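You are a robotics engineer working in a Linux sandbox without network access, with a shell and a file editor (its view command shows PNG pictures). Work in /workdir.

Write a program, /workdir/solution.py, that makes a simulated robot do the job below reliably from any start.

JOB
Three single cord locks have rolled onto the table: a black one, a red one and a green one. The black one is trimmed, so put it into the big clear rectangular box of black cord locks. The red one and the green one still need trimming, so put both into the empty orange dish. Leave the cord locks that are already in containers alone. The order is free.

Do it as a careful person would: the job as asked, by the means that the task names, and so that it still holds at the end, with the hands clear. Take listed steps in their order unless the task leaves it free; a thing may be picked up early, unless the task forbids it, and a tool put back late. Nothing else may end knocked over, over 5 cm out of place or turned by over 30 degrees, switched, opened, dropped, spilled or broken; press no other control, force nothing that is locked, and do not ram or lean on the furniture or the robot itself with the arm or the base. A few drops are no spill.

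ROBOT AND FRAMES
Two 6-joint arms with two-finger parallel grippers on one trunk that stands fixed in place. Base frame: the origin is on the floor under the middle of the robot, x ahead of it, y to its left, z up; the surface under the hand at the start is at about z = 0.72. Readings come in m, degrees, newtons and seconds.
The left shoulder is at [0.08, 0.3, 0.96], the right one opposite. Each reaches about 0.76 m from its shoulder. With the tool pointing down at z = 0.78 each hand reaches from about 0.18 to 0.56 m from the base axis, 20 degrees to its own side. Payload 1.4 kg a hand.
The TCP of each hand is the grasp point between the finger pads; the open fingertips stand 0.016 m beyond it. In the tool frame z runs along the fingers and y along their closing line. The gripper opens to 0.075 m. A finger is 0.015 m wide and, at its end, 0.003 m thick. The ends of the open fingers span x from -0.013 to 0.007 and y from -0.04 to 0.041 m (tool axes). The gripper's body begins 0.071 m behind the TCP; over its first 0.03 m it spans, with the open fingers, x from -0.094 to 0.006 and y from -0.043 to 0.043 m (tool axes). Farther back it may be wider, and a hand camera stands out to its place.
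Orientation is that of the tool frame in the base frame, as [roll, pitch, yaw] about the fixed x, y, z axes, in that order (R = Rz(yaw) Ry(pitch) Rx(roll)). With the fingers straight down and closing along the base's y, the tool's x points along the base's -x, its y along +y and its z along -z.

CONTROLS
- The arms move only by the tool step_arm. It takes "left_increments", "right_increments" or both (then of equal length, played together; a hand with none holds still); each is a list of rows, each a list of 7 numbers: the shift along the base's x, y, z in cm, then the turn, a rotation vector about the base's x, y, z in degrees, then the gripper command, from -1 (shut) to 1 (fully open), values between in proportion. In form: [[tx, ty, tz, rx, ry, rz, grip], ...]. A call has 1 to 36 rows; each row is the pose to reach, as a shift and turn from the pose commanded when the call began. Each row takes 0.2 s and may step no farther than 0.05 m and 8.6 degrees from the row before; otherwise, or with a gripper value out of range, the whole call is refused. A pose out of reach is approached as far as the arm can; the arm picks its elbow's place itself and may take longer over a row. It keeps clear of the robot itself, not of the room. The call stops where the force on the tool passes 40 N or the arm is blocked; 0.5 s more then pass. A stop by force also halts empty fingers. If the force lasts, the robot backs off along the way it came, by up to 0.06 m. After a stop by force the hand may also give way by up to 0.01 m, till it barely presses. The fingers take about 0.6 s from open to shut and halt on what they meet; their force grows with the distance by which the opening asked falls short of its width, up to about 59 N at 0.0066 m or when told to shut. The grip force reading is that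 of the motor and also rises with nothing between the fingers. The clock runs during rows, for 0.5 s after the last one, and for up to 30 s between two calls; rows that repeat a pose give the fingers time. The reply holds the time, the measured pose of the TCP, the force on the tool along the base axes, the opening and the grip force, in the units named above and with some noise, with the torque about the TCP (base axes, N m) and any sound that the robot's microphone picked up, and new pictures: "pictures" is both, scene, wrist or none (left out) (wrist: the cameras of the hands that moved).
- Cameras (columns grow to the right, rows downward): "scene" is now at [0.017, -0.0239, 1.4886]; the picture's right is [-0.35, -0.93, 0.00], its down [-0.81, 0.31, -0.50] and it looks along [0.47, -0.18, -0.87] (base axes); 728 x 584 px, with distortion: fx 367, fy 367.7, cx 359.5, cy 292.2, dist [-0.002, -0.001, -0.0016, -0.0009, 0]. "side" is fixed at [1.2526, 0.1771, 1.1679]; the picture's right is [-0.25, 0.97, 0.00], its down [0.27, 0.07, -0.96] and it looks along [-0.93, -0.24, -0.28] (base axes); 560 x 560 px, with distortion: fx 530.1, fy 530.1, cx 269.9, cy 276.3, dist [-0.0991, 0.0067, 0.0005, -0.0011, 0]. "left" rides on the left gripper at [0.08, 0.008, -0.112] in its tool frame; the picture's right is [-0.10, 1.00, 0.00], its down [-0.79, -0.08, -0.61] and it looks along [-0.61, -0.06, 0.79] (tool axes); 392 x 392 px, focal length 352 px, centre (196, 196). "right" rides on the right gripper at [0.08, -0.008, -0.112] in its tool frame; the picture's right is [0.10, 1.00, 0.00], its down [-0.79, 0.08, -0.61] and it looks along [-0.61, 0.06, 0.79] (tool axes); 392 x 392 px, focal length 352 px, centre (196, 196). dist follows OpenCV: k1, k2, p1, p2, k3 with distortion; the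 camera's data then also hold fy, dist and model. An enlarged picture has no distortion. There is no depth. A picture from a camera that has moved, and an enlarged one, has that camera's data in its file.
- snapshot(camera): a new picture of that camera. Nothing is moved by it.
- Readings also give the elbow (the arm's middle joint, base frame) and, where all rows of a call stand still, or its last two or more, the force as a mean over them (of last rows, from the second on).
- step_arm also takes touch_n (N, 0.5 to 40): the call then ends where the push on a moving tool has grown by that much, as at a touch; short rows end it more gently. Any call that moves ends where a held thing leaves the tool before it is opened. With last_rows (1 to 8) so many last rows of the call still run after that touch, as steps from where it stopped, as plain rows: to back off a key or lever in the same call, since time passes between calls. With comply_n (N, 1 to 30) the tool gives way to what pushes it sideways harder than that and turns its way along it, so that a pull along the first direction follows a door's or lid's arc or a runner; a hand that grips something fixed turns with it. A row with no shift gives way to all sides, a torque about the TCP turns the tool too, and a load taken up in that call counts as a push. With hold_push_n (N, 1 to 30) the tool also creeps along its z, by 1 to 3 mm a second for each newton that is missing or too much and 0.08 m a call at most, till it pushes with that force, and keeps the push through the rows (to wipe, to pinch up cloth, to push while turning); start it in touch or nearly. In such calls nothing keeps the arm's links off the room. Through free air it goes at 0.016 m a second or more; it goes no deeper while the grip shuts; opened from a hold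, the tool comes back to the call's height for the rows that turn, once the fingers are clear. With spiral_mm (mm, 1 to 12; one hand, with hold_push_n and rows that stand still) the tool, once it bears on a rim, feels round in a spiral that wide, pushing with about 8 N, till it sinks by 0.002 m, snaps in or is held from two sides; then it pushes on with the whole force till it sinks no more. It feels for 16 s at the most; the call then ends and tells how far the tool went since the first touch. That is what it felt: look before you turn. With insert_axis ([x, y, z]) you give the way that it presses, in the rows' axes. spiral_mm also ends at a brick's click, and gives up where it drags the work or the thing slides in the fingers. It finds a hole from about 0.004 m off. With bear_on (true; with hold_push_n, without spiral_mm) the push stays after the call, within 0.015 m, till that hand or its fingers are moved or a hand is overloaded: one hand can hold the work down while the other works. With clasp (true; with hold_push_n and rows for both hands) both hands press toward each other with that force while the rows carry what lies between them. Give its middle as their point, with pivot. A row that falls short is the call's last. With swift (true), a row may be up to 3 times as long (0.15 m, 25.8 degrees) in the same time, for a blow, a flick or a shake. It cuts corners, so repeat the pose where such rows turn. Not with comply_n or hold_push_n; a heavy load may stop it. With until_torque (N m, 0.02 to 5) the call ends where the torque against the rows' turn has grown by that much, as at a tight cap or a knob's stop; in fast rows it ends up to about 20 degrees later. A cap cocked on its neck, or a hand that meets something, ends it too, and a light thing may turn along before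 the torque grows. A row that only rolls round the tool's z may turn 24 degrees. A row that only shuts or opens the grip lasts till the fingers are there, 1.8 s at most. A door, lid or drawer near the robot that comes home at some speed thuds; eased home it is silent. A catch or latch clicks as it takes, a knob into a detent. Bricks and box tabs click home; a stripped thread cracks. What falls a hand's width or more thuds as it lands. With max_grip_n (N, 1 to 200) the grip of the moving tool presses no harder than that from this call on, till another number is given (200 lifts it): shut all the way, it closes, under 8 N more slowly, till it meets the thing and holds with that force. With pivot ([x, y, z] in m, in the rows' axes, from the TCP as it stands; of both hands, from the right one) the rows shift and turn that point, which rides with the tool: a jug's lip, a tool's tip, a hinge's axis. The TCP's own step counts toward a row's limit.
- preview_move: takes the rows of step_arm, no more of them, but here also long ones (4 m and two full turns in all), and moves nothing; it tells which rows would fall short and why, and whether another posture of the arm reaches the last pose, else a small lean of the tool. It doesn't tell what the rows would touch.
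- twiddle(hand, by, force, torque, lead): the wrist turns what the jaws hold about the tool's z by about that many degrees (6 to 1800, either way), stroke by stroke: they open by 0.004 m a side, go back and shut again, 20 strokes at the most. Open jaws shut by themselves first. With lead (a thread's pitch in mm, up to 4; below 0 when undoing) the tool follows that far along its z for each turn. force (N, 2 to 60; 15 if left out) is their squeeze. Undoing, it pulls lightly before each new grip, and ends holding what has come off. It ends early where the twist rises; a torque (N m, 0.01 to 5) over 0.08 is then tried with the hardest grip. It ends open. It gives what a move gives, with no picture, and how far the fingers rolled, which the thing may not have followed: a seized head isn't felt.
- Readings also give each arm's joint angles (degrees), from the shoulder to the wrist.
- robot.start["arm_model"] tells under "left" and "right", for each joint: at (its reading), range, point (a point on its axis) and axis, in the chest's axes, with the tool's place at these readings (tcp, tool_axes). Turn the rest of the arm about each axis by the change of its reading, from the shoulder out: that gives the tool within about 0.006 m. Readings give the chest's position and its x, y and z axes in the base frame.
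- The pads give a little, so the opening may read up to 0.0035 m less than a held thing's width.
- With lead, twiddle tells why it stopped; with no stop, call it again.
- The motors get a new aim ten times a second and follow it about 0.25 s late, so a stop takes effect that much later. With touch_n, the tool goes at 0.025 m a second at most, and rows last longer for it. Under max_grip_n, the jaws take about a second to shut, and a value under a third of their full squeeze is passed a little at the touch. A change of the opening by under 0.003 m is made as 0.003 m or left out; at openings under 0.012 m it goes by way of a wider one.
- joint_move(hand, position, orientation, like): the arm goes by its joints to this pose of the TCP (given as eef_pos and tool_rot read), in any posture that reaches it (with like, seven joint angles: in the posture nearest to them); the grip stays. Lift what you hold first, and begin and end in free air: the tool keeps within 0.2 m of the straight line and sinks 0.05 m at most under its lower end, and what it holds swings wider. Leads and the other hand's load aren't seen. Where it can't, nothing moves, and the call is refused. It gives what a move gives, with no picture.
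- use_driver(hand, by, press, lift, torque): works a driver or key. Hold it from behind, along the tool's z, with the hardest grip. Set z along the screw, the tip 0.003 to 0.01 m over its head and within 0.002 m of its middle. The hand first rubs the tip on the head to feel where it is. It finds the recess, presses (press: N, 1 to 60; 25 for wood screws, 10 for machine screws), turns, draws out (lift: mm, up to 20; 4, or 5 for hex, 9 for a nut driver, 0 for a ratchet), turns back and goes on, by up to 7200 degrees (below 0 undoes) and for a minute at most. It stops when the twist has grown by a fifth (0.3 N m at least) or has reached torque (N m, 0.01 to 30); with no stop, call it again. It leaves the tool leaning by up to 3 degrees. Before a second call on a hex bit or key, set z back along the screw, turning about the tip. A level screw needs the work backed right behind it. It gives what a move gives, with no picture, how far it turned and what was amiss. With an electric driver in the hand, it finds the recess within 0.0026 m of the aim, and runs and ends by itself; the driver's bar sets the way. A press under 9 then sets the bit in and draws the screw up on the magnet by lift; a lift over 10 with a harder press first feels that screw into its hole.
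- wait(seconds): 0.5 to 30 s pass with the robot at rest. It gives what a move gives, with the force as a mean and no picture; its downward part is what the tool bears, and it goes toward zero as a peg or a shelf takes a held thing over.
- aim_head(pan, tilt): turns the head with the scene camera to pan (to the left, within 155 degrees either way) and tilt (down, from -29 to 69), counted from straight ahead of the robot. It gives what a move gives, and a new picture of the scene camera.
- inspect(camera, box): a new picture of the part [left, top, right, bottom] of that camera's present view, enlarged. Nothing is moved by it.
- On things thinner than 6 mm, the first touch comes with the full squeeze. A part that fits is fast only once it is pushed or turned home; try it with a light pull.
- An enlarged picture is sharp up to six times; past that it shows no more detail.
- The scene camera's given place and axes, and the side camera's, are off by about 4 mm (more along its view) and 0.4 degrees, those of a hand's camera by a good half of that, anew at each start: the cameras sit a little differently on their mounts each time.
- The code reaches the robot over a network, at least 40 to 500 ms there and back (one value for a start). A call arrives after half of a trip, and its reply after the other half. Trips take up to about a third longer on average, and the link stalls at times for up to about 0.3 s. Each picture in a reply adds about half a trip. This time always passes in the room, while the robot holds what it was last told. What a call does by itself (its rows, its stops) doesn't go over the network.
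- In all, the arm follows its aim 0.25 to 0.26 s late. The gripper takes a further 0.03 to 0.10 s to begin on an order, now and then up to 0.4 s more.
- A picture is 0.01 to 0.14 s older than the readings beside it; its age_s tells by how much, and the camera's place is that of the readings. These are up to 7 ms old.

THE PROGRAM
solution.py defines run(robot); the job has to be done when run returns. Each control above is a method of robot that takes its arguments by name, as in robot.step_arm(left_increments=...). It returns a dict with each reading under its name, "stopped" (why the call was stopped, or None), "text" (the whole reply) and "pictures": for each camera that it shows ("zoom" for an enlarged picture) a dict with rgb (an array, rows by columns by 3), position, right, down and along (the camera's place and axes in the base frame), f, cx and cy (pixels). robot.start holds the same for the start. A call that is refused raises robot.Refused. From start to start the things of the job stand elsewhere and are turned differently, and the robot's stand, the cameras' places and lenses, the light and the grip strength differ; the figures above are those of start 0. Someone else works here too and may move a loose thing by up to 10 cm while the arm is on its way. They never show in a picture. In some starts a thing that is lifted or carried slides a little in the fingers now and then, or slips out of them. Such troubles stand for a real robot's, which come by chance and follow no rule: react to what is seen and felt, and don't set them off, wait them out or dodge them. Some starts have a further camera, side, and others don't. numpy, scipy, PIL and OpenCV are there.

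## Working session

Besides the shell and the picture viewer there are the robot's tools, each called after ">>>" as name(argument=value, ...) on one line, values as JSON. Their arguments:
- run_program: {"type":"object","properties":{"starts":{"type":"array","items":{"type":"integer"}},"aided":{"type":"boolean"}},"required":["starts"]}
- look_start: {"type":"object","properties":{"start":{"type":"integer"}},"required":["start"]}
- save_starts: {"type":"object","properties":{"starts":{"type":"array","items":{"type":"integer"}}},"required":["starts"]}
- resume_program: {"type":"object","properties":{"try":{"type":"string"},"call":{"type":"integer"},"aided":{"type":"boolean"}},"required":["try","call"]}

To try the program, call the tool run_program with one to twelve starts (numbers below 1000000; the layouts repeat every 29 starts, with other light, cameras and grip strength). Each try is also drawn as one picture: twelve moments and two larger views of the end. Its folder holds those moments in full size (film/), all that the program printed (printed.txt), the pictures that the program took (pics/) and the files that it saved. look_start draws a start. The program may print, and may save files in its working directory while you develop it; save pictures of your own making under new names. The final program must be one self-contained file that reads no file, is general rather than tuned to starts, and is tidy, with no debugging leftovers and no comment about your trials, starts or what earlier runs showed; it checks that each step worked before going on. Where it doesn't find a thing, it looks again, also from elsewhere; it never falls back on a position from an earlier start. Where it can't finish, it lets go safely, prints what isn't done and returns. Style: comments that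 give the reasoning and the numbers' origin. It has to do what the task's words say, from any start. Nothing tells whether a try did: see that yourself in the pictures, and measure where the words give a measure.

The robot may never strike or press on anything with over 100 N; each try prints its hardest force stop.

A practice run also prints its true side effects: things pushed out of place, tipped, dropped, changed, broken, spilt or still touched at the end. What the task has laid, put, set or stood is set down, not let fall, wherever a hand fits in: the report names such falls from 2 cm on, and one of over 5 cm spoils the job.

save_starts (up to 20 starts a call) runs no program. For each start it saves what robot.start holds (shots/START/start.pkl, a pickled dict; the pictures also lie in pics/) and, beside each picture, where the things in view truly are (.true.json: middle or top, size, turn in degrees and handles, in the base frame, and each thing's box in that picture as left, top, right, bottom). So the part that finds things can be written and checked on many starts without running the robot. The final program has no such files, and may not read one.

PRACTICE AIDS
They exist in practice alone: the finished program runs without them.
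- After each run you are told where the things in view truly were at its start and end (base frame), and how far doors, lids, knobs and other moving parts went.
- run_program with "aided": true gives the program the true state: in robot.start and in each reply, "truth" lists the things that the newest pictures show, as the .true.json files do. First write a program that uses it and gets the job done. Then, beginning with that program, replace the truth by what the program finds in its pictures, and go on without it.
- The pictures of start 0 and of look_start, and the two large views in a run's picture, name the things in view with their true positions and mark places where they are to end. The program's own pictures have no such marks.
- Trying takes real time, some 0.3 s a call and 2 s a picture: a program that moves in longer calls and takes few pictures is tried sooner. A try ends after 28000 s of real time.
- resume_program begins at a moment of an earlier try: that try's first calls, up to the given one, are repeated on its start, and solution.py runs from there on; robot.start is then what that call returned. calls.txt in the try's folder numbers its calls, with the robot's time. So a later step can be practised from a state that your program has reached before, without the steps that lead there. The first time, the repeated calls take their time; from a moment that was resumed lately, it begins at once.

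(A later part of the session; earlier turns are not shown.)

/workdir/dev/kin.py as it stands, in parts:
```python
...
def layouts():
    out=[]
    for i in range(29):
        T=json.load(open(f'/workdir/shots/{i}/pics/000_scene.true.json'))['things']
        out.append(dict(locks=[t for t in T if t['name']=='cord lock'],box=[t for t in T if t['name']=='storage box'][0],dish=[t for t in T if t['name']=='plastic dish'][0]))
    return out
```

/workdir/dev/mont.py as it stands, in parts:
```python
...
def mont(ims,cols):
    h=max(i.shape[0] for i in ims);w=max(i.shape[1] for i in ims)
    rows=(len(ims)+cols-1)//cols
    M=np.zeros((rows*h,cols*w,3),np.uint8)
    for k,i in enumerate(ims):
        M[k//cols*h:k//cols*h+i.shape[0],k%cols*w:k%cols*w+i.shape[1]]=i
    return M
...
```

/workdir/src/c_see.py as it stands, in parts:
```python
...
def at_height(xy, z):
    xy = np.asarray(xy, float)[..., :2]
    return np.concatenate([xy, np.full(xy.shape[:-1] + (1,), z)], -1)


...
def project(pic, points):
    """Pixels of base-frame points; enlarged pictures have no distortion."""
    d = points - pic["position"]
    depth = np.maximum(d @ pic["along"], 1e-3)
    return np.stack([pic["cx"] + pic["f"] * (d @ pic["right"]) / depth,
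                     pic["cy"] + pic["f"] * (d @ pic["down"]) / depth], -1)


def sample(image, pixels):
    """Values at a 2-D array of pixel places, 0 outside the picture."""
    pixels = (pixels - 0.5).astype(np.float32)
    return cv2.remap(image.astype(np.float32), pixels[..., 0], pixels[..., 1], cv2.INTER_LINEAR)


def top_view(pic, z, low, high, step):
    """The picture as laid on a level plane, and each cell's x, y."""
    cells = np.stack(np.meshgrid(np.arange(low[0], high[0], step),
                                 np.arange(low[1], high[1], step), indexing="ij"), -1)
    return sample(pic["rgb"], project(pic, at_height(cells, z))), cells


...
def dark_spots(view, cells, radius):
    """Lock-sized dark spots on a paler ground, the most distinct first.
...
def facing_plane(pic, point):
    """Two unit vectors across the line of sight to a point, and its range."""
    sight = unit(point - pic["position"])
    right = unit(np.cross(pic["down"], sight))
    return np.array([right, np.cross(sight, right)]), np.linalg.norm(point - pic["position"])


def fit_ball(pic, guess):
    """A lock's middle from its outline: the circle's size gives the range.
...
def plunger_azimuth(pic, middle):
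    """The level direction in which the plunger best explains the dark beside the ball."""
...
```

```bash
cd /workdir && cat dev/lib.py dev/core0.py dev/t_see.py dev/mm.py; cat dev/kin.py; cat dev/boxopt.py
```

```text
import numpy as np,cv2,pickle,json
from scipy.spatial.transform import Rotation as Rot
def proj(p,X):
    d=np.asarray(X,float)-p['position']; z=d@p['along']
    x=(d@p['right'])/z; y=(d@p['down'])/z
    if 'dist' in p:
        k1,k2,p1,p2,k3=p['dist']; r2=x*x+y*y; s=1+k1*r2+k2*r2*r2+k3*r2**3
        x,y=x*s+2*p1*x*y+p2*(r2+2*x*x), y*s+p1*(r2+2*y*y)+2*p2*x*y
    return np.stack([p['cx']+p['f']*x, p['cy']+p.get('fy',p['f'])*y],-1)
def ray(p,uv):
    uv=np.asarray(uv,float)
    d=p['along']+((uv[...,0:1]-p['cx'])/p['f'])*p['right']+((uv[...,1:2]-p['cy'])/p.get('fy',p['f']))*p['down']
    return d/np.linalg.norm(d,axis=-1,keepdims=True)
def onz(p,uv,z):
    d=ray(p,uv); return p['position']+d*((z-p['position'][2])/d[...,2:3])
def pose(o,h):
    return np.array(o[h+'_eef_pos']),Rot.from_euler('xyz',o[h+'_tool_rot'],degrees=True).as_matrix()
def loadpic(base):
    p=json.load(open(base+'.json'))
    for k in ('position','right','down','along'): p[k]=np.array(p[k])
    p['rgb']=cv2.imread(base+'.png')[...,::-1].copy(); return p
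def ortho(p,O,a,b,ra,rb,px):
    A,B=np.meshgrid(np.arange(ra[0],ra[1],px),np.arange(rb[0],rb[1],px))
    uv=proj(p,np.asarray(O)+A[...,None]*np.asarray(a)+B[...,None]*np.asarray(b)).astype(np.float32)
    return cv2.remap(p['rgb'],uv[...,0],uv[...,1],cv2.INTER_LINEAR)
import numpy as np, pickle, cv2
from scipy.spatial.transform import Rotation as Rot
DOWN=np.diag([-1.,1,-1])
def proj(p,X):
    d=np.array(X)-p['position']; z=d@p['along']
    return np.array([p['cx']+p['f']*(d@p['right'])/z, p['cy']+p['f']*(d@p['down'])/z])
def att(az,tilt,spin):
    a=np.radians(az)
    return Rot.from_rotvec(np.radians(tilt)*np.array([np.sin(a),-np.cos(a),0])).as_matrix()@Rot.from_euler('z',spin,degrees=True).as_matrix()@DOWN
LOG=[]
class Arm:
    def __init__(s,robot,name):
        s.robot,s.name=robot,name; s.grip=1.; s.note(robot.start)
    def note(s,o):
        s.o=o; s.P=np.array(o[s.name+'_eef_pos']); s.R=Rot.from_euler('xyz',o[s.name+'_tool_rot'],degrees=True).as_matrix()
    def step(s,d,rv,grip=None,speed=0.025,hold=0,**kw):
        if grip is not None: s.grip=grip
        n=int(max(1,np.ceil(np.linalg.norm(d)/speed),np.ceil(np.linalg.norm(rv)/6)))
        rows=[[*(np.array(d)*100*k/n),*(np.array(rv)*k/n),s.grip] for k in range(1,n+1)]
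        rows+=[rows[-1]]*hold
        o=s.robot.step_arm(**{s.name+'_increments':[[float(x) for x in r] for r in rows]},**kw); s.note(o); return o
    def go(s,P,R,tag='',**kw):
        o=s.step(np.array(P)-s.P,Rot.from_matrix(R@s.R.T).as_rotvec(degrees=True),**kw)
        print(tag,'err mm',np.round((s.P-P)*1000,1),'deg',np.round(Rot.from_matrix(s.R@R.T).as_rotvec(degrees=True),1),'F',o[s.name+'_contact_force'],'gap',o[s.name+'_finger_gap'],o[s.name+'_finger_force'],'q',o[s.name+'_joint angles'],o['stopped'] or '')
        return o
def zoom(robot,cam,pic,X,r):
    u,v=proj(pic,X); H,W=pic['rgb'].shape[:2]; u=np.clip(u,r,W-r); v=np.clip(v,r,H-r)
    return robot.inspect(camera=cam,box=[int(u-r),int(v-r),int(u+r),int(v+r)])['pictures']['zoom']
import pickle,json,time,sys
exec(''.join(open(f'src/{n}.py').read() for n in('a_head','b_kin','c_see')))
np.set_printoptions(suppress=True,linewidth=170,precision=1)
low,high=(.1,-.5),(1.0,.5)
M=[]
for i in range(40):
    s=pickle.load(open(f'shots/{i}/start.pkl','rb')); p=s['pictures']['scene']
    T=json.load(open(f'shots/{i}/pics/000_scene.true.json'))['things']; g=lambda n:[t for t in T if t['name']==n]
    t0=time.time(); d=find_dish(p,low,high); b=find_box(p,low,high)
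    view,cells=top_view(p,TABLE+LOCK_MID,(.15,-.45),(.85,.45),.001); sp=dark_spots(view,cells,8)
    L=np.array([t['centre'][:2] for t in g('cord lock')])
    e=[min(L-c,key=np.linalg.norm)*1000 for _,c in sp]; off=-np.mean([x for x in e if np.linalg.norm(x)<20],0)
    tb=g('storage box')[0]
    P=np.array(s['right_eef_pos']);R=Rotation.from_euler('xyz',s['right_tool_rot'],degrees=True).as_matrix()
    m=find_fingertips(s['pictures']['right'],P,R,s['right_finger_gap']); M.append(m)
    print(i,'off',off,'dish',None if d is None else (d-g('plastic dish')[0]['centre'][:2])*1000-off,'box',None if b is None else ((b.centre-tb['centre'][:2])*1000-off,round((np.degrees(np.arctan2(*b.axes[0,::-1]))-tb['yaw']+90)%180-90)),''.join(c[0].upper() if np.linalg.norm(x)<20 else c[0] for (c,_),x in zip(sp,e)),None if m is None else m*1000)
M=np.array([m for m in M if m is not None])*1000; print(M.mean(0),M.std(0),time.time()-t0)
import sys,cv2
sys.path.insert(0,'/workdir/dev')
from mont import mont
out,cols,scale=sys.argv[1],int(sys.argv[2]),float(sys.argv[3])
ims=[]
for f in sys.argv[4:]:
    im=cv2.imread(f); im=cv2.resize(im,None,fx=scale,fy=scale,interpolation=cv2.INTER_AREA if scale<1 else cv2.INTER_CUBIC)
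    cv2.putText(im,f.split('/')[-1][:-4],(3,14),0,0.45,(0,255,255),1); ims.append(im)
cv2.imwrite(out,mont(ims,cols))
import numpy as np, json
from scipy.spatial.transform import Rotation as Rot
SIDE={'left':1,'right':-1}
L1,L2,L3,L4,OFF=0.264,0.2522,0.074,0.1664,0.044
def ik(hand,P,R):
    """P (...,3), R (...,3,3) -> dict"""
    W=P-OFF*R[...,0]-L4*R[...,2]
    dx,dy=W[...,0]-0.06,W[...,1]-0.3*SIDE[hand]
    r=np.hypot(dx,dy); e=np.stack([dx/r,dy/r,0*r],-1); n=np.stack([-dy/r,dx/r,0*r],-1)
    z=R[...,2]; zn=(z*n).sum(-1)
    u=z-zn[...,None]*n; u/=np.linalg.norm(u,axis=-1,keepdims=True)
    x0=np.cross(n,u); y0=np.cross(z,x0)
    roll=np.degrees(np.arctan2((R[...,0]*y0).sum(-1),(R[...,0]*x0).sum(-1)))
    J=W-L3*u; S=np.array([0.06,0.3*SIDE[hand],0.96])+0.02*e
    d=J-S; h=(d*e).sum(-1); D=np.linalg.norm(d,axis=-1)
    a=np.arccos(np.clip((L1**2+D**2-L2**2)/(2*L1*D),-1,1))
    el=np.arctan2(d[...,2],h)+a
    E=S+L1*(np.cos(el)[...,None]*e+np.sin(el)[...,None]*np.array([0,0,1.]))
    f=J-E; fel=np.arctan2(f[...,2],(f*e).sum(-1))
    q2=90-np.degrees(el); q3=np.degrees(el-fel)+13.8
    q4=90-q2-q3-np.degrees(np.arctan2(u[...,2],(u*e).sum(-1)))
    return dict(D=D,az=np.degrees(np.arctan2(dy,dx)),q2=q2,q3=q3,q4=q4,q5=np.degrees(np.arcsin(zn)),roll=roll,W=W,J=J,E=E,x0=x0)
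def hand_pts(gap,hand):
    p=[]
    for s in (-1,1):
        g=gap/2
        for x,t,z in [(0.007,0,0.016),(-0.007,0,0.016),(0.007,.003,0.016),(-0.007,.003,0.016),(0.008,.006,0),(-0.02,.006,0),(0.009,.02,-.025),(-0.045,.015,-.03),(0.011,.035,-.05),(-0.09,.035,-.055),(-0.09,0,-.055),(0.011,.035,-.06),(-.04,.035,-.055)]:
            p.append((x,s*(g+t),z))
        for x in (-.094,-.044,.006):
            for z in (-.06,-.08): p.append((x,s*.048,z))
        p.append((-.1,s*.012,-.11))
    for a in np.arange(0,6.28,.785):
        for z in (-.1,-.13,-.16,-.19): p.append((-.044+.03*np.cos(a),.03*np.sin(a),z))
    y=0.008*SIDE[hand]
    for x in np.arange(0,.08,.012): p.append((x,y*x/.08,-.117))
    for s in(-1,1):
        for x,z in [(.089,-.105),(.103,-.122),(.085,-.136),(.071,-.119),(.106,-.117)]: p.append((x,y+s*.012,z))
    return np.array(p)
def orient(az,tilt,roll):
    """tool z leaning toward azimuth az by tilt; roll 0 = camera beneath / toward the robot"""
    az,tilt,roll=np.broadcast_arrays(az,tilt,roll)
    return Rot.from_euler('ZYZ',np.stack([az,180-tilt,roll],-1).reshape(-1,3),degrees=True).as_matrix().reshape(az.shape+(3,3))
def layouts():
    out=[]
    for i in range(29):
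        T=json.load(open(f'/workdir/shots/{i}/pics/000_scene.true.json'))['things']
        out.append(dict(locks=[t for t in T if t['name']=='cord lock'],box=[t for t in T if t['name']=='storage box'][0],dish=[t for t in T if t['name']=='plastic dish'][0]))
    return out
import sys; sys.path.insert(0,'dev')
from kin import *
def wall_clear(pts,c,yaw):
    """distance of points to the box wall (rim band + sloping wall)"""
    d=pts[...,:2]-c; cs,sn=np.cos(yaw),np.sin(yaw)
    u=abs(d[...,0]*cs+d[...,1]*sn)-0.1565; v=abs(-d[...,0]*sn+d[...,1]*cs)-0.1425
    s=np.where((u>0)&(v>0),np.hypot(u,v),np.maximum(u,v))  # outside of rim >0
    z=pts[...,2]; inner=-0.014-np.clip(0.856-z,0,1)*0.09
    h=np.maximum(np.maximum(s,inner-s),0); return np.hypot(h,np.maximum(z-0.856,0))
def dense(hand):
    p=hand_pts(0.024,hand); return p
def solve(hand,box,zl,maxD=0.512):
    c=np.array(box['centre'][:2]); yaw=np.radians(box['yaw']); hp=dense(hand); G=np.array([0,0,0.010])
    b=np.array([0.06,0.3*SIDE[hand]]); a0=np.degrees(np.arctan2(*(c-b)[::-1]))
    az,t,ro=np.meshgrid(a0+np.arange(-40,41,20),np.arange(0,61,4),np.arange(-135,136,15)); az,t,ro=az.ravel(),t.ravel(),ro.ravel(); R=orient(az,t,ro)
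    best=(-1,)
    for u in np.arange(-.12,.121,.015):
      for v in np.arange(-.105,.106,.015):
        X=np.array([*(c+u*np.array([np.cos(yaw),np.sin(yaw)])+v*np.array([-np.sin(yaw),np.cos(yaw)])),zl])
        P=X-R@G; k=ik(hand,P,R); ok=np.flatnonzero((k['D']<maxD)&(abs(k['roll'])<113)&(abs(k['q4'])<85))
        if not len(ok): continue
        pts=P[ok,None]+np.einsum('nij,pj->npi',R[ok],hp)
        cl=wall_clear(pts,c,yaw).min(1)
        cl=np.minimum(cl,pts[:,hp[:,2]<-.03,2].min(1)-0.755)
        for key in 'WJ': cl=np.minimum(cl,wall_clear(k[key][ok],c,yaw)-0.04)
        i=cl.argmax()
        if cl[i]>best[0]: best=(round(cl[i],3),round(az[ok[i]]-a0),t[ok[i]],ro[ok[i]],round(u,2),round(v,2))
    return tuple(float(x) for x in best)
if __name__=='__main__':
  for i,l in enumerate(layouts()):
    print(i,l['box']['centre'][:2],l['box']['yaw'],*[f"{h[0]}{z}:{solve(h,l['box'],z)}" for h in SIDE for z in (0.77,0.80)])
```

View /workdir/start0/pics/000_scene.png

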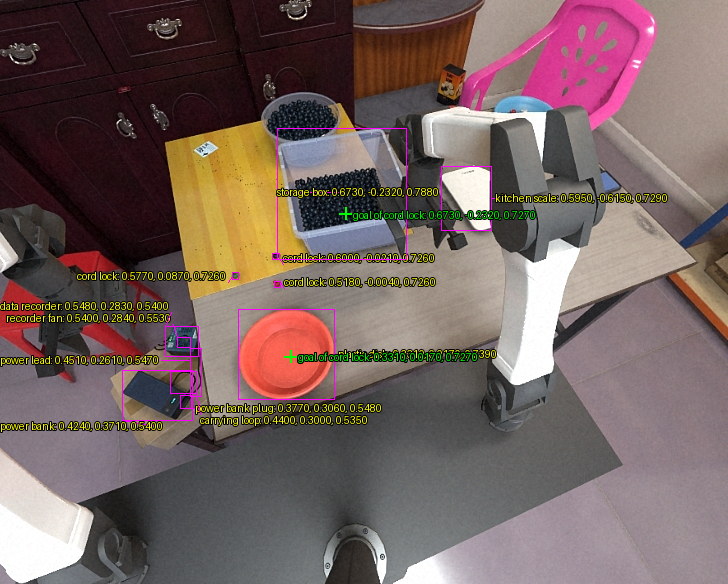

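```bash
cd /workdir && cat dev/e3.py; cat dev/summ.py; python3 dev/summ.py 2>&1 | head -45; nproc; free -g
```

```text
import sys
def creep(A,n,dz=.003):
    out=[]
    for i in range(n):
        o=A.step([0,0,-dz],[0,0,0],hold=2); F=o[A.name+'_contact_force']; out.append('%.1f:%.1f'%(A.P[2]*1000,F[2]))
        if F[2]>12 or o['stopped']: break
    print(' '.join(out),F,o[A.name+'_wrist_torque'],o['stopped'])
def run(robot):
    sys.stdout=open('out.txt','w')
    s=robot.start; T=s['truth']; locks=[t for t in T if t['name']=='cord lock']
    box=[t for t in T if t['name']=='storage box'][0]; sc=s['pictures']['scene']
    A=Arm(robot,'left'); B=Arm(robot,'right')
    x,y,_=locks[1]['centre']
    for dx,t in ((.05,0),(.1,25),(.24,42)):
        A.go((x+dx,y,.78),att(0,t,0),'#',grip=-.2); A.go((x+dx,y,.755),att(0,t,0),'#');A.go((x+dx,y,.755),att(0,t,0),'#')
        creep(A,16); A.step([0,0,.04],[0,0,0])
    A.go((x,y+.1,.85),att(0,0,0),'#')
    bx,by,_=box['centre']
    B.go((.42,-.28,.93),att(0,10,90),'#',grip=-1)
    for dx,dy in [(0,0),(-.04,.02),(0.04,-.03),(-.06,-.05)]:
        R=att(20,14,100)
        B.go((bx+dx,by+dy,.9 if (dx,dy)==(0,0) else .81),R,'#'); B.go((bx+dx,by+dy,.80),R,'#');B.go((bx+dx,by+dy,.795),R,'#')
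        creep(B,25)
        if dx==0: robot.snapshot(camera='right')
        B.go((bx+dx,by+dy,.82),R,'#')
    B.go((bx+dx,by+dy,.91),R,'#')
    sys.stdout.flush()
import pickle,json,sys,numpy as np
for i in range(40):
    s=pickle.load(open(f'shots/{i}/start.pkl','rb'))
    th={}
    seen=set()
    for c in s['pictures']:
        for t in json.load(open(f'shots/{i}/pics/000_{c}.true.json'))['things']:
            key=(t['name'],tuple(t['centre']))
            if key in seen: continue
            seen.add(key); t['cam']=c
            th.setdefault(t['name'],[]).append(t)
    print(i,list(s['pictures']),s['head pan, tilt'],s['left_eef_pos'],s['right_eef_pos'],s['chest position'])
    for n in ['cord lock','storage box','plastic dish']:
        for t in th.get(n,[]): print('    ',n,t['centre'],t.get('size'),t.get('yaw'),t.get('tilt'),t['cam'])
    print('    other:',[n for n in th if n not in ['cord lock','storage box','plastic dish']])
0 ['scene', 'right', 'left', 'side'] [-20.8, 59.9] [0.3972, 0.2974, 0.8858] [0.3976, -0.3024, 0.8847] [-0.0001, 0.0001, 0.96]
     cord lock [0.6, -0.021, 0.726] [0.016, 0.016, 0.013] -114.0 0 scene
     cord lock [0.518, -0.004, 0.726] [0.016, 0.016, 0.013] 30.0 0 scene
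     cord lock [0.577, 0.087, 0.726] [0.016, 0.016, 0.013] -91.0 0 scene
     storage box [0.673, -0.232, 0.788] [0.313, 0.285, 0.136] -7.0 0 scene
     plastic dish [0.331, 0.017, 0.739] [0.2, 0.198, 0.037] -81.0 0 scene
    other: ['power bank plug', 'power lead', 'record key', 'carrying loop', 'power bank', 'recorder fan', 'recorder plug', 'data recorder', 'kitchen scale', 'camera lead']
1 ['scene', 'right', 'left', 'side'] [-4.9, 52.8] [0.3975, 0.3002, 0.8854] [0.3992, -0.301, 0.8847] [0.0, -0.0001, 0.9601]
     cord lock [0.658, 0.189, 0.726] [0.016, 0.016, 0.013] -170.0 0 scene
     cord lock [0.569, 0.212, 0.726] [0.016, 0.016, 0.013] -62.0 0 scene
     cord lock [0.459, 0.152, 0.726] [0.016, 0.016, 0.013] -134.0 0 scene
     storage box [0.74, -0.105, 0.788] [0.313, 0.285, 0.136] -174.0 0 scene
     plastic dish [0.381, -0.083, 0.739] [0.2, 0.198, 0.037] -7.0 0 scene
    other: ['green cord lock plunger', 'black cord lock plunger', 'power lead', 'power bank plug', 'record key', 'carrying loop', 'kitchen scale', 'recorder fan', 'kitchen scale tare button', 'recorder plug', 'power bank']
2 ['scene', 'right', 'left', 'side'] [10.5, 62.3] [0.3972, 0.3002, 0.8859] [0.3969, -0.2975, 0.8847] [0.0001, 0.0001, 0.9598]
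     cord lock [0.482, 0.175, 0.726] [0.016, 0.016, 0.013] -153.0 0 scene
     cord lock [0.513, 0.261, 0.726] [0.016, 0.016, 0.013] 28.0 0 scene
     cord lock [0.475, 0.214, 0.726] [0.016, 0.016, 0.013] 53.0 0 scene
     storage box [0.631, -0.033, 0.788] [0.313, 0.285, 0.136] -9.0 0 scene
     plastic dish [0.278, 0.131, 0.739] [0.2, 0.198, 0.037] -60.0 0 scene
    other: ['green cord lock plunger', 'red cord lock plunger', 'black cord lock plunger', 'kitchen scale', 'kitchen scale tare button', 'record key', 'power lead', 'recorder plug', 'recorder fan', 'power bank plug', 'carrying loop']
3 ['scene', 'right', 'left', 'side'] [-25.0, 57.5] [0.4003, 0.3019, 0.8919] [0.3937, -0.2998, 0.8842] [-0.0, -0.0, 0.9601]
     cord lock [0.57, 0.072, 0.726] [0.016, 0.016, 0.013] 149.0 0 scene
     cord lock [0.561, 0.031, 0.726] [0.016, 0.016, 0.013] -4.0 0 scene
     cord lock [0.548, -0.001, 0.726] [0.016, 0.016, 0.013] 112.0 0 scene
     storage box [0.662, -0.284, 0.788] [0.313, 0.285, 0.136] -97.0 0 scene
     plastic dish [0.311, -0.042, 0.739] [0.2, 0.198, 0.037] -47.0 0 scene
    other: ['power bank plug', 'power lead', 'record key', 'power bank', 'carrying loop', 'recorder fan', 'recorder plug', 'data recorder', 'kitchen scale', 'kitchen scale tare button', 'camera lead']
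4 ['scene', 'right', 'left', 'side'] [-24.4, 63.1] [0.3962, 0.3019, 0.8856] [0.3986, -0.3019, 0.8844] [-0.0001, -0.0, 0.9599]
     cord lock [0.672, 0.07, 0.726] [0.016, 0.016, 0.013] -169.0 0 scene
     cord lock [0.509, 0.13, 0.726] [0.016, 0.016, 0.013] 29.0 0 scene
     cord lock [0.436, 0.036, 0.726] [0.016, 0.016, 0.013] -33.0 0 scene
     storage box [0.634, -0.203, 0.788] [0.313, 0.285, 0.136] -28.0 0 scene
     plastic dish [0.295, -0.022, 0.739] [0.2, 0.198, 0.037] -80.0 0 scene
    other: ['red cord lock plunger', 'power bank plug', 'power lead', 'record key', 'carrying loop', 'kitchen scale', 'recorder fan', 'power bank', 'recorder plug', 'data recorder', 'camera lead']
5 ['scene', 'right', 'left', 'side'] [-15.4, 54.3] [0.3982, 0.2973, 0.8898] [0.398, -0.3, 0.8877] [-0.0001, 0.0001, 0.9601]
     cord lock [0.587, 0.103, 0.726] [0.016, 0.016, 0.013] 122.0 0 scene
     cord lock [0.571, 0.031, 0.726] [0.016, 0.016, 0.013] 97.0 0 scene
     cord lock [0.518, 0.092, 0.726] [0.016, 0.016, 0.013] -45.0 0 scene
     storage box [0.693, -0.192, 0.788] [0.313, 0.285, 0.136] -174.0 0 scene
     plastic dish [0.351, -0.039, 0.739] [0.2, 0.198, 0.037] -138.0 0 scene
    other: ['kitchen scale tare button', 'kitchen scale', 'red cord lock plunger', 'power lead', 'record key', 'power bank plug', 'recorder plug', 'carrying loop', 'recorder fan', 'data recorder', 'power bank']
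6 ['scene', 'right', 'left', 'side'] [-20.1, 56.6] [0.3974, 0.2989, 0.885] [0.3972, -0.2999, 0.8846] [0.0, 0.0001, 0.9602]
     cord lock [0.614, 0.089, 0.726] [0.016, 0.016, 0.013] -122.0 0 scene
     cord lock [0.581, 0.19, 0.726] [0.016, 0.016, 0.013] 50.0 0 scene
2
               total        used        free      shared  buff/cache   available
Mem:               3           0           3           0           0           3
Swap:              0           0           0
```

```bash
cd /workdir && python3 - <<'E'
import sys; sys.path.insert(0,'dev')
from kin import *
for i,l in enumerate(layouts()):
    print(i,' '.join('%.3f,%.3f/%4d'%(*t['centre'][:2],t['yaw']) for t in l['locks']),'| B %.3f,%.3f/%d'%(*l['box']['centre'][:2],(l['box']['yaw']+90)%180-90),'| D %.3f,%.3f'%tuple(l['dish']['centre'][:2]))
E
cat > dev/t_ball.py <<'E'
import pickle,json,time,sys
exec(''.join(open(f'src/{n}.py').read() for n in('a_head','b_kin','c_see')))
np.set_printoptions(suppress=True,linewidth=170,precision=1)
D=pickle.load(open('runs/007_start16/log.pkl','rb'))
L=[t for t in D['start']['truth'] if t['name']=='cord lock']
ims=[]
for z,t in zip(D['scene'],L):
    X=np.array(t['centre']); 
    view,cells=top_view(z,TABLE+LOCK_MID,X[:2]-.04,X[:2]+.04,.001); sp=dark_spots(view,cells,8)
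    g=at_height(sp[0][1],TABLE+LOCK_MID); t0=time.time()
    b=fit_ball(z,g)
    print(z['f'],sp[0][0],(g-X)*1000,None if b is None else ((b-X)*1000,plunger_azimuth(z,b),t['yaw']%360),time.time()-t0)
    ims.append(cv2.resize(z['rgb'],(490,392)))
X=np.array(L[1]['centre'])
for r,z,f in D['views']:
    plane,dist=facing_plane(z,X)
    offs=np.stack(np.meshgrid(np.arange(-40,41),np.arange(-40,41),indexing='ij'),-1)/1000
    cells=X+offs@plane
    sp=dark_spots(sample(z['rgb'],project(z,cells)),cells,8)
    b=fit_ball(z,sp[0][1])
    print(z['f'],dist,sp[0][0],(sp[0][1]-X)*1000,None if b is None else ((b-X)*1000,np.linalg.norm(b-z['position']),plunger_azimuth(z,b),L[1]['yaw']%360))
    ims.append(cv2.resize(z['rgb'],(490,392)))
sys.path.insert(0,'dev'); from mont import mont
cv2.imwrite('dev/a.png',mont([i[...,::-1].copy() for i in ims],4))
E
python3 dev/t_ball.py
```

```text
0 0.600,-0.021/-114 0.518,-0.004/  30 0.577,0.087/ -91 | B 0.673,-0.232/-7 | D 0.331,0.017
1 0.658,0.189/-170 0.569,0.212/ -62 0.459,0.152/-134 | B 0.740,-0.105/6 | D 0.381,-0.083
2 0.482,0.175/-153 0.513,0.261/  28 0.475,0.214/  53 | B 0.631,-0.033/-9 | D 0.278,0.131
3 0.570,0.072/ 149 0.561,0.031/  -4 0.548,-0.001/ 112 | B 0.662,-0.284/83 | D 0.311,-0.042
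4 0.672,0.070/-169 0.509,0.130/  29 0.436,0.036/ -33 | B 0.634,-0.203/-28 | D 0.295,-0.022
5 0.587,0.103/ 122 0.571,0.031/  97 0.518,0.092/ -45 | B 0.693,-0.192/6 | D 0.351,-0.039
6 0.614,0.089/-122 0.581,0.190/  50 0.406,0.199/   9 | B 0.614,-0.121/-78 | D 0.294,-0.044
7 0.606,0.087/-139 0.663,0.221/ 123 0.510,0.145/ 122 | B 0.692,-0.130/-14 | D 0.341,0.033
8 0.588,0.204/  97 0.539,0.106/-135 0.487,0.183/-142 | B 0.604,-0.105/6 | D 0.303,-0.044
9 0.734,0.232/-168 0.622,0.289/ 118 0.478,0.275/  55 | B 0.681,0.012/0 | D 0.384,0.118
10 0.555,0.156/-161 0.595,0.103/ -69 0.613,0.224/-124 | B 0.681,-0.124/86 | D 0.337,0.149
11 0.520,0.243/ -29 0.568,0.156/ -73 0.643,0.196/ 122 | B 0.672,-0.117/82 | D 0.359,0.120
12 0.502,0.150/ 168 0.507,0.272/ -57 0.403,0.246/  34 | B 0.623,-0.055/6 | D 0.317,0.090
13 0.703,0.184/  64 0.629,0.266/  51 0.508,0.240/ -76 | B 0.704,-0.067/-72 | D 0.394,0.056
14 0.737,0.209/  66 0.585,0.235/ 136 0.443,0.057/ 115 | B 0.662,-0.047/-84 | D 0.295,0.139
15 0.585,0.136/-111 0.498,0.197/  44 0.470,0.074/ -80 | B 0.593,-0.164/78 | D 0.288,-0.005
16 0.611,0.173/-109 0.462,0.167/-120 0.365,0.234/  94 | B 0.561,-0.096/-85 | D 0.288,0.010
17 0.559,0.136/  -1 0.505,0.176/ 114 0.616,0.210/ -27 | B 0.662,-0.064/3 | D 0.367,0.162
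18 0.681,0.288/  86 0.469,0.262/  92 0.609,0.183/  58 | B 0.721,-0.026/-6 | D 0.330,0.116
19 0.651,0.105/ 154 0.584,0.172/ 100 0.529,0.120/  -7 | B 0.692,-0.126/76 | D 0.361,0.070
20 0.624,0.067/   6 0.532,0.138/ -10 0.546,0.020/-127 | B 0.652,-0.279/-71 | D 0.298,-0.083
21 0.733,0.079/ -88 0.491,0.132/  97 0.683,0.041/-166 | B 0.704,-0.143/-1 | D 0.349,0.070
22 0.501,0.127/ -26 0.669,0.162/  11 0.442,0.073/-150 | B 0.674,-0.108/7 | D 0.298,0.041
23 0.509,0.167/-154 0.662,0.108/-129 0.432,0.097/ 120 | B 0.653,-0.117/85 | D 0.377,-0.087
24 0.585,0.028/ -87 0.630,0.087/  75 0.616,0.124/ 165 | B 0.666,-0.185/-87 | D 0.373,-0.215
25 0.550,0.095/  82 0.634,0.217/  37 0.584,0.077/ 133 | B 0.675,-0.155/-80 | D 0.320,0.100
26 0.552,0.066/ 151 0.511,0.205/ -78 0.670,0.166/  89 | B 0.702,-0.222/-66 | D 0.380,-0.099
27 0.595,0.191/ -27 0.534,0.227/ -79 0.694,0.217/ -12 | B 0.715,-0.027/79 | D 0.371,0.160
28 0.735,0.258/  10 0.486,0.184/ -53 0.497,0.229/  66 | B 0.709,-0.015/89 | D 0.394,-0.097
3199.3 black [ 2.  -2.   0.4] (array([ 29.7,   7.3, -35. ]), 244.0, 251.0) 0.019168853759765625
3194.9 red [ 1.  -2.   0.4] (array([ 22.1,   7.3, -35. ]), 240.0, 240.0) 0.013854503631591797
3190.5 green [ 1.  -3.   0.4] (array([ 18.9,  11.8, -37.6]), 92.0, 94.0) 0.013662099838256836
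1379.5 0.19740504046249682 red [-1.  -0.9 -0.5] (array([ 1.2, -0.9, -3.7]), np.float64(0.20127088011477745), 240.0, 240.0)
1379.5 0.17051551249079955 red [-0.3 -3.  -0. ] (array([ 1.2, -1.8, -2.5]), np.float64(0.1733670088833042), 236.0, 240.0)
1379.5 0.16778992818402427 red [-0.1 -1.  -0. ] (array([ 3.4, -0.5, -1.6]), np.float64(0.1715669602935949), 224.0, 240.0)
1379.5 0.16512483156690885 red [-0.9 -1.8 -2. ] (array([ 2.9, -1.4, -1.2]), np.float64(0.16831567593051108), 212.0, 240.0)
```

View /workdir/dev/a.png

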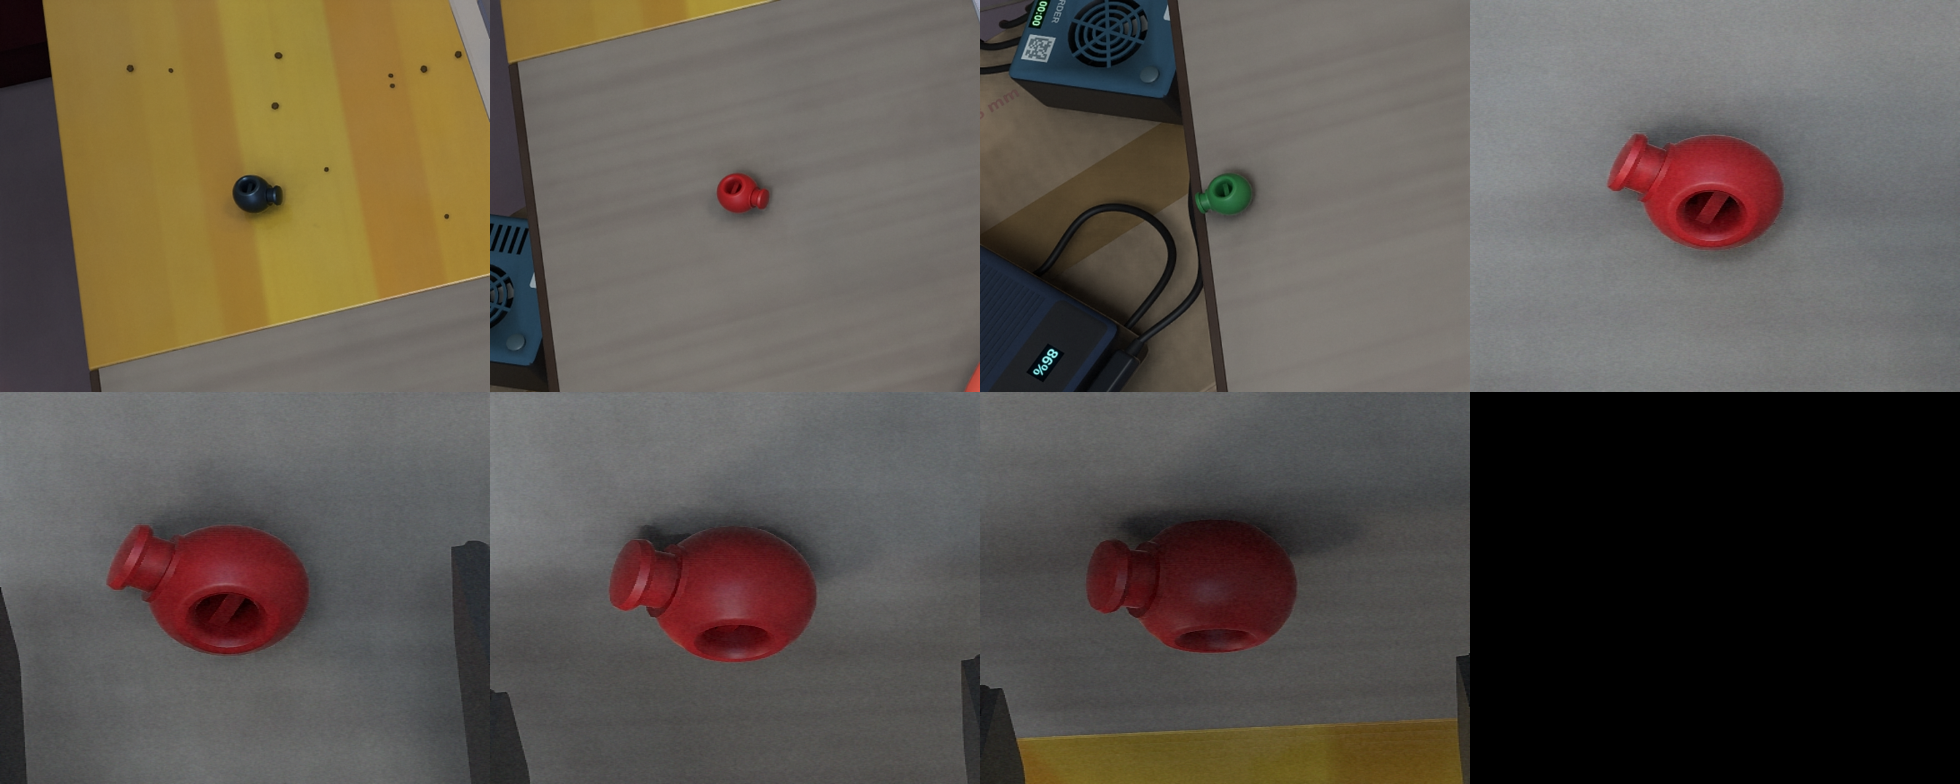

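```bash
cd /workdir && python3 - <<'E'
import pickle,numpy as np
D=pickle.load(open('runs/007_start16/log.pkl','rb'))
r,z,f=D['views'][1]
print({k:v for k,v in z.items() if k!='rgb'}); print({k:v for k,v in f.items() if k!='rgb'})
print([k for k in r]); print(r['text'][:1500])
print({k:v for k,v in D['start']['pictures']['left'].items() if k!='rgb'})
print(D['start']['arm_model']['left'])
E
cat dev/an1.py | head -50
```

```text
{'position': array([0.3723, 0.1749, 0.8708]), 'right': array([ 9.770e-02,  9.952e-01, -8.000e-04]), 'down': array([ 0.7857, -0.0766,  0.6139]), 'along': array([ 0.6109, -0.0606, -0.7894]), 'f': 1379.5, 'cx': 188.2, 'cy': 345.0, 'age_s': 0.044}
{'position': array([0.3723, 0.1749, 0.8707]), 'right': array([ 9.770e-02,  9.952e-01, -8.000e-04]), 'down': array([ 0.7857, -0.0766,  0.6138]), 'along': array([ 0.6109, -0.0606, -0.7894]), 'f': 627.1, 'cx': 199.6, 'cy': 256.6, 'age_s': 0.032}
['stopped', 'text', 'time', 'left_eef_pos', 'left_tool_rot', 'left_contact_force', 'left_wrist_torque', 'left_finger_gap', 'left_finger_force', 'left_joint angles', 'left_elbow', 'right_eef_pos', 'right_tool_rot', 'right_contact_force', 'right_wrist_torque', 'right_finger_gap', 'right_finger_force', 'right_joint angles', 'right_elbow', "left joints allow a turn about the tool's z of", 'chest position', 'chest axes', 'head pan, tilt', 'truth', 'pictures']
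time: 6.8
left_eef_pos: [0.4528, 0.1663, 0.7595]
left_tool_rot: [-179.9, 0.2, -180.0]
left_contact_force: [2.4, 0.2, 0.2]
left_wrist_torque: [-0.01, 0.0, -0.05]
left_finger_gap: 0.038
left_finger_force: 0.1
left_joint angles: [17.0, 53.6, 0.0, 77.8, 48.5, 90.0, 17.0]
left_elbow: [0.282, 0.2319, 1.1168]
right_eef_pos: [0.3974, -0.3025, 0.8844]
right_tool_rot: [-179.6, 0.1, -179.9]
right_contact_force: [0.5, 0.4, 0.1]
right_wrist_torque: [-0.05, 0.0, 0.01]
right_finger_gap: 0.0749
right_finger_force: 0.1
right_joint angles: [-0.2, 26.8, 0.0, 93.3, 59.8, 90.4, -0.3]
right_elbow: [0.1991, -0.2999, 1.1961]
left joints allow a turn about the tool's z of: [140.0, -100.0]
chest position: [0.0001, -0.0, 0.9599]
chest axes: [[1.0, 0.0, 0.0], [0.0, 1.0, 0.0], [0.0, 0.0, 1.0]]
head pan, tilt: [-16.0, 68.0]
{'position': array([0.3168, 0.3108, 0.997 ]), 'right': array([0.099 , 0.9951, 0.0058]), 'down': array([ 0.7872, -0.0819,  0.6113]), 'along': array([ 0.6087, -0.056 , -0.7914]), 'f': 351.9, 'cx': 196.0, 'cy': 196.0, 'age_s': 0.035}
{'at': [-0.27, 26.71, 0.0, 93.22, 60.08, 90.31, -0.35], 'range': [[-148.0, 173.0], [-88.0, 118.0], [0.0, 0.0], [2.0, 175.0], [-88.0, 88.0], [2.0, 178.0], [-118.0, 118.0]], 'point': [[0.06, 0.3, -0.0409], [0.08, 0.3001, 0.0], [0.08, 0.3001, 0.0], [0.1987, 0.3006, 0.2358], [0.4409, 0.3018, 0.1655], [0.4804, 0.302, 0.0915], [0.4409, 0.302, 0.0562]], 'axis': [[0.0, 0.0, -1.0], [-0.0047, 1.0, 0.0], [0.0, 0.0, 0.0], [-0.0047, 1.0, 0.0], [-0.0047, 1.0, 0.0], [1.0, 0.0047, -0.0002], [0.0003, -0.0055, 1.0]], 'slides': [False, False, False, False, False, False, False], 'tcp': [0.3969, 0.3027, -0.0747], 'tool_axes': [[-1.0, 0.0014, 0.0003], [0.0014, 1.0, 0.0055], [-0.0003, 0.0055, -1.0]]}
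import sys; sys.path.insert(0,'dev')
from lib import *; from mont import mont
from scipy.optimize import least_squares
from scipy import ndimage as ni
from scipy.spatial import cKDTree
np.set_printoptions(suppress=True,linewidth=150)
def specks(p,s):
    im=p['rgb'].astype(np.float32); g=np.log(im[...,0]+im[...,1]+10)
    d=cv2.GaussianBlur(g,(0,0),s*2.5)-cv2.GaussianBlur(g,(0,0),s)
    b=cv2.medianBlur(p['rgb'],11).astype(float); yel=ni.binary_erosion((b[...,1]>1.6*b[...,2])&(b[...,0]>b[...,1])&(b[...,1]>0.55*b[...,0])&(b[...,0]>70),iterations=5)
    pk=(d==ni.maximum_filter(d,5))&(d>0.03)&yel; v,u=np.nonzero(pk)
    du=(d[v,u+1]-d[v,u-1])/2/(2*d[v,u]-d[v,u+1]-d[v,u-1]); dv=(d[v+1,u]-d[v-1,u])/2/(2*d[v,u]-d[v+1,u]-d[v-1,u])
    return np.c_[u+du,v+dv]+PIX
PIX=0.5
def lockpix(p,X,r=25):
    u=proj(p,X); im=p['rgb'].astype(float); H,W=im.shape[:2]
    if not(12<u[0]<W-12 and 24<u[1]<H-12): return None
    R,G,B=im[...,0],im[...,1],im[...,2]
    m=((R>2*G)&(R>40))|((G>1.15*R)&(G>1.1*B))|((B>R*1.1)&(R<60))
    dt=ni.distance_transform_edt(ni.binary_fill_holes(ni.binary_closing(m,iterations=2))); yy,xx=np.mgrid[:H,:W]; dt[np.hypot(xx-u[0],yy-u[1])>r]=0
    if dt.max()<5: return None
    return np.array(ni.center_of_mass(np.maximum(dt-0.7*dt.max(),0)))[::-1]+PIX
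def moved(p,x,c):
    Q=Rot.from_rotvec(x[:3],degrees=True).as_matrix(); q=dict(p)
    for k in('right','down','along'): q[k]=Q@p[k]
    q['position']=c+Q@(p['position']-c)+x[3:]/1000; return q
def solve(D,hand='left'):
    locks=np.array([t['centre'] for t in D['start']['truth'] if t['name']=='cord lock'])
    sc=D['scene'][0]; uv=np.array([lockpix(sc,l) for l in locks])
    x=least_squares(lambda x:np.r_[(proj(moved(sc,x,sc['position']),locks)-uv).ravel(),x[:3]/.4,x[3:]/4],np.zeros(6)).x
    print('scene',x.round(2)); S=np.vstack([onz(moved(z,x,z['position']),specks(z,s),0.7203) for z,s in zip(D['scene'][:1],(2.,))])
    out=[]
    for o in D['views']:
        p=o['pictures'][hand]; P,R=pose(o,hand); sp=specks(p,1.0)
        L=[(l,lockpix(p,l)) for l in locks]; L=[l for l in L if l[1] is not None]
        if not L: continue
        LX=np.array([l[0] for l in L]); LU=np.array([l[1] for l in L]); A,B=LX,LU; x=np.zeros(6)
        for it,th in enumerate((8,6,4,3,2,2,1.5)):
            r=least_squares(lambda x:np.r_[(proj(moved(p,x,P),A)-B).ravel(),x[:3]/6,x[3:]/12],x,loss='soft_l1'); x=r.x
            d,i=cKDTree(proj(moved(p,x,P),S)).query(sp); A=np.vstack([LX,S[i[d<th]]]); B=np.vstack([LU,sp[d<th]])
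        print(len(A),np.std(r.fun).round(2),'rot base',x[:3].round(1),'tool',(R.T@x[:3]).round(1),'dTCP',x[3:].round(1),'tool',(R.T@x[3:]).round(1),o[hand+'_joint angles'])
for r in sys.argv[1:]: solve(pickle.load(open(r+'/log.pkl','rb')))
```

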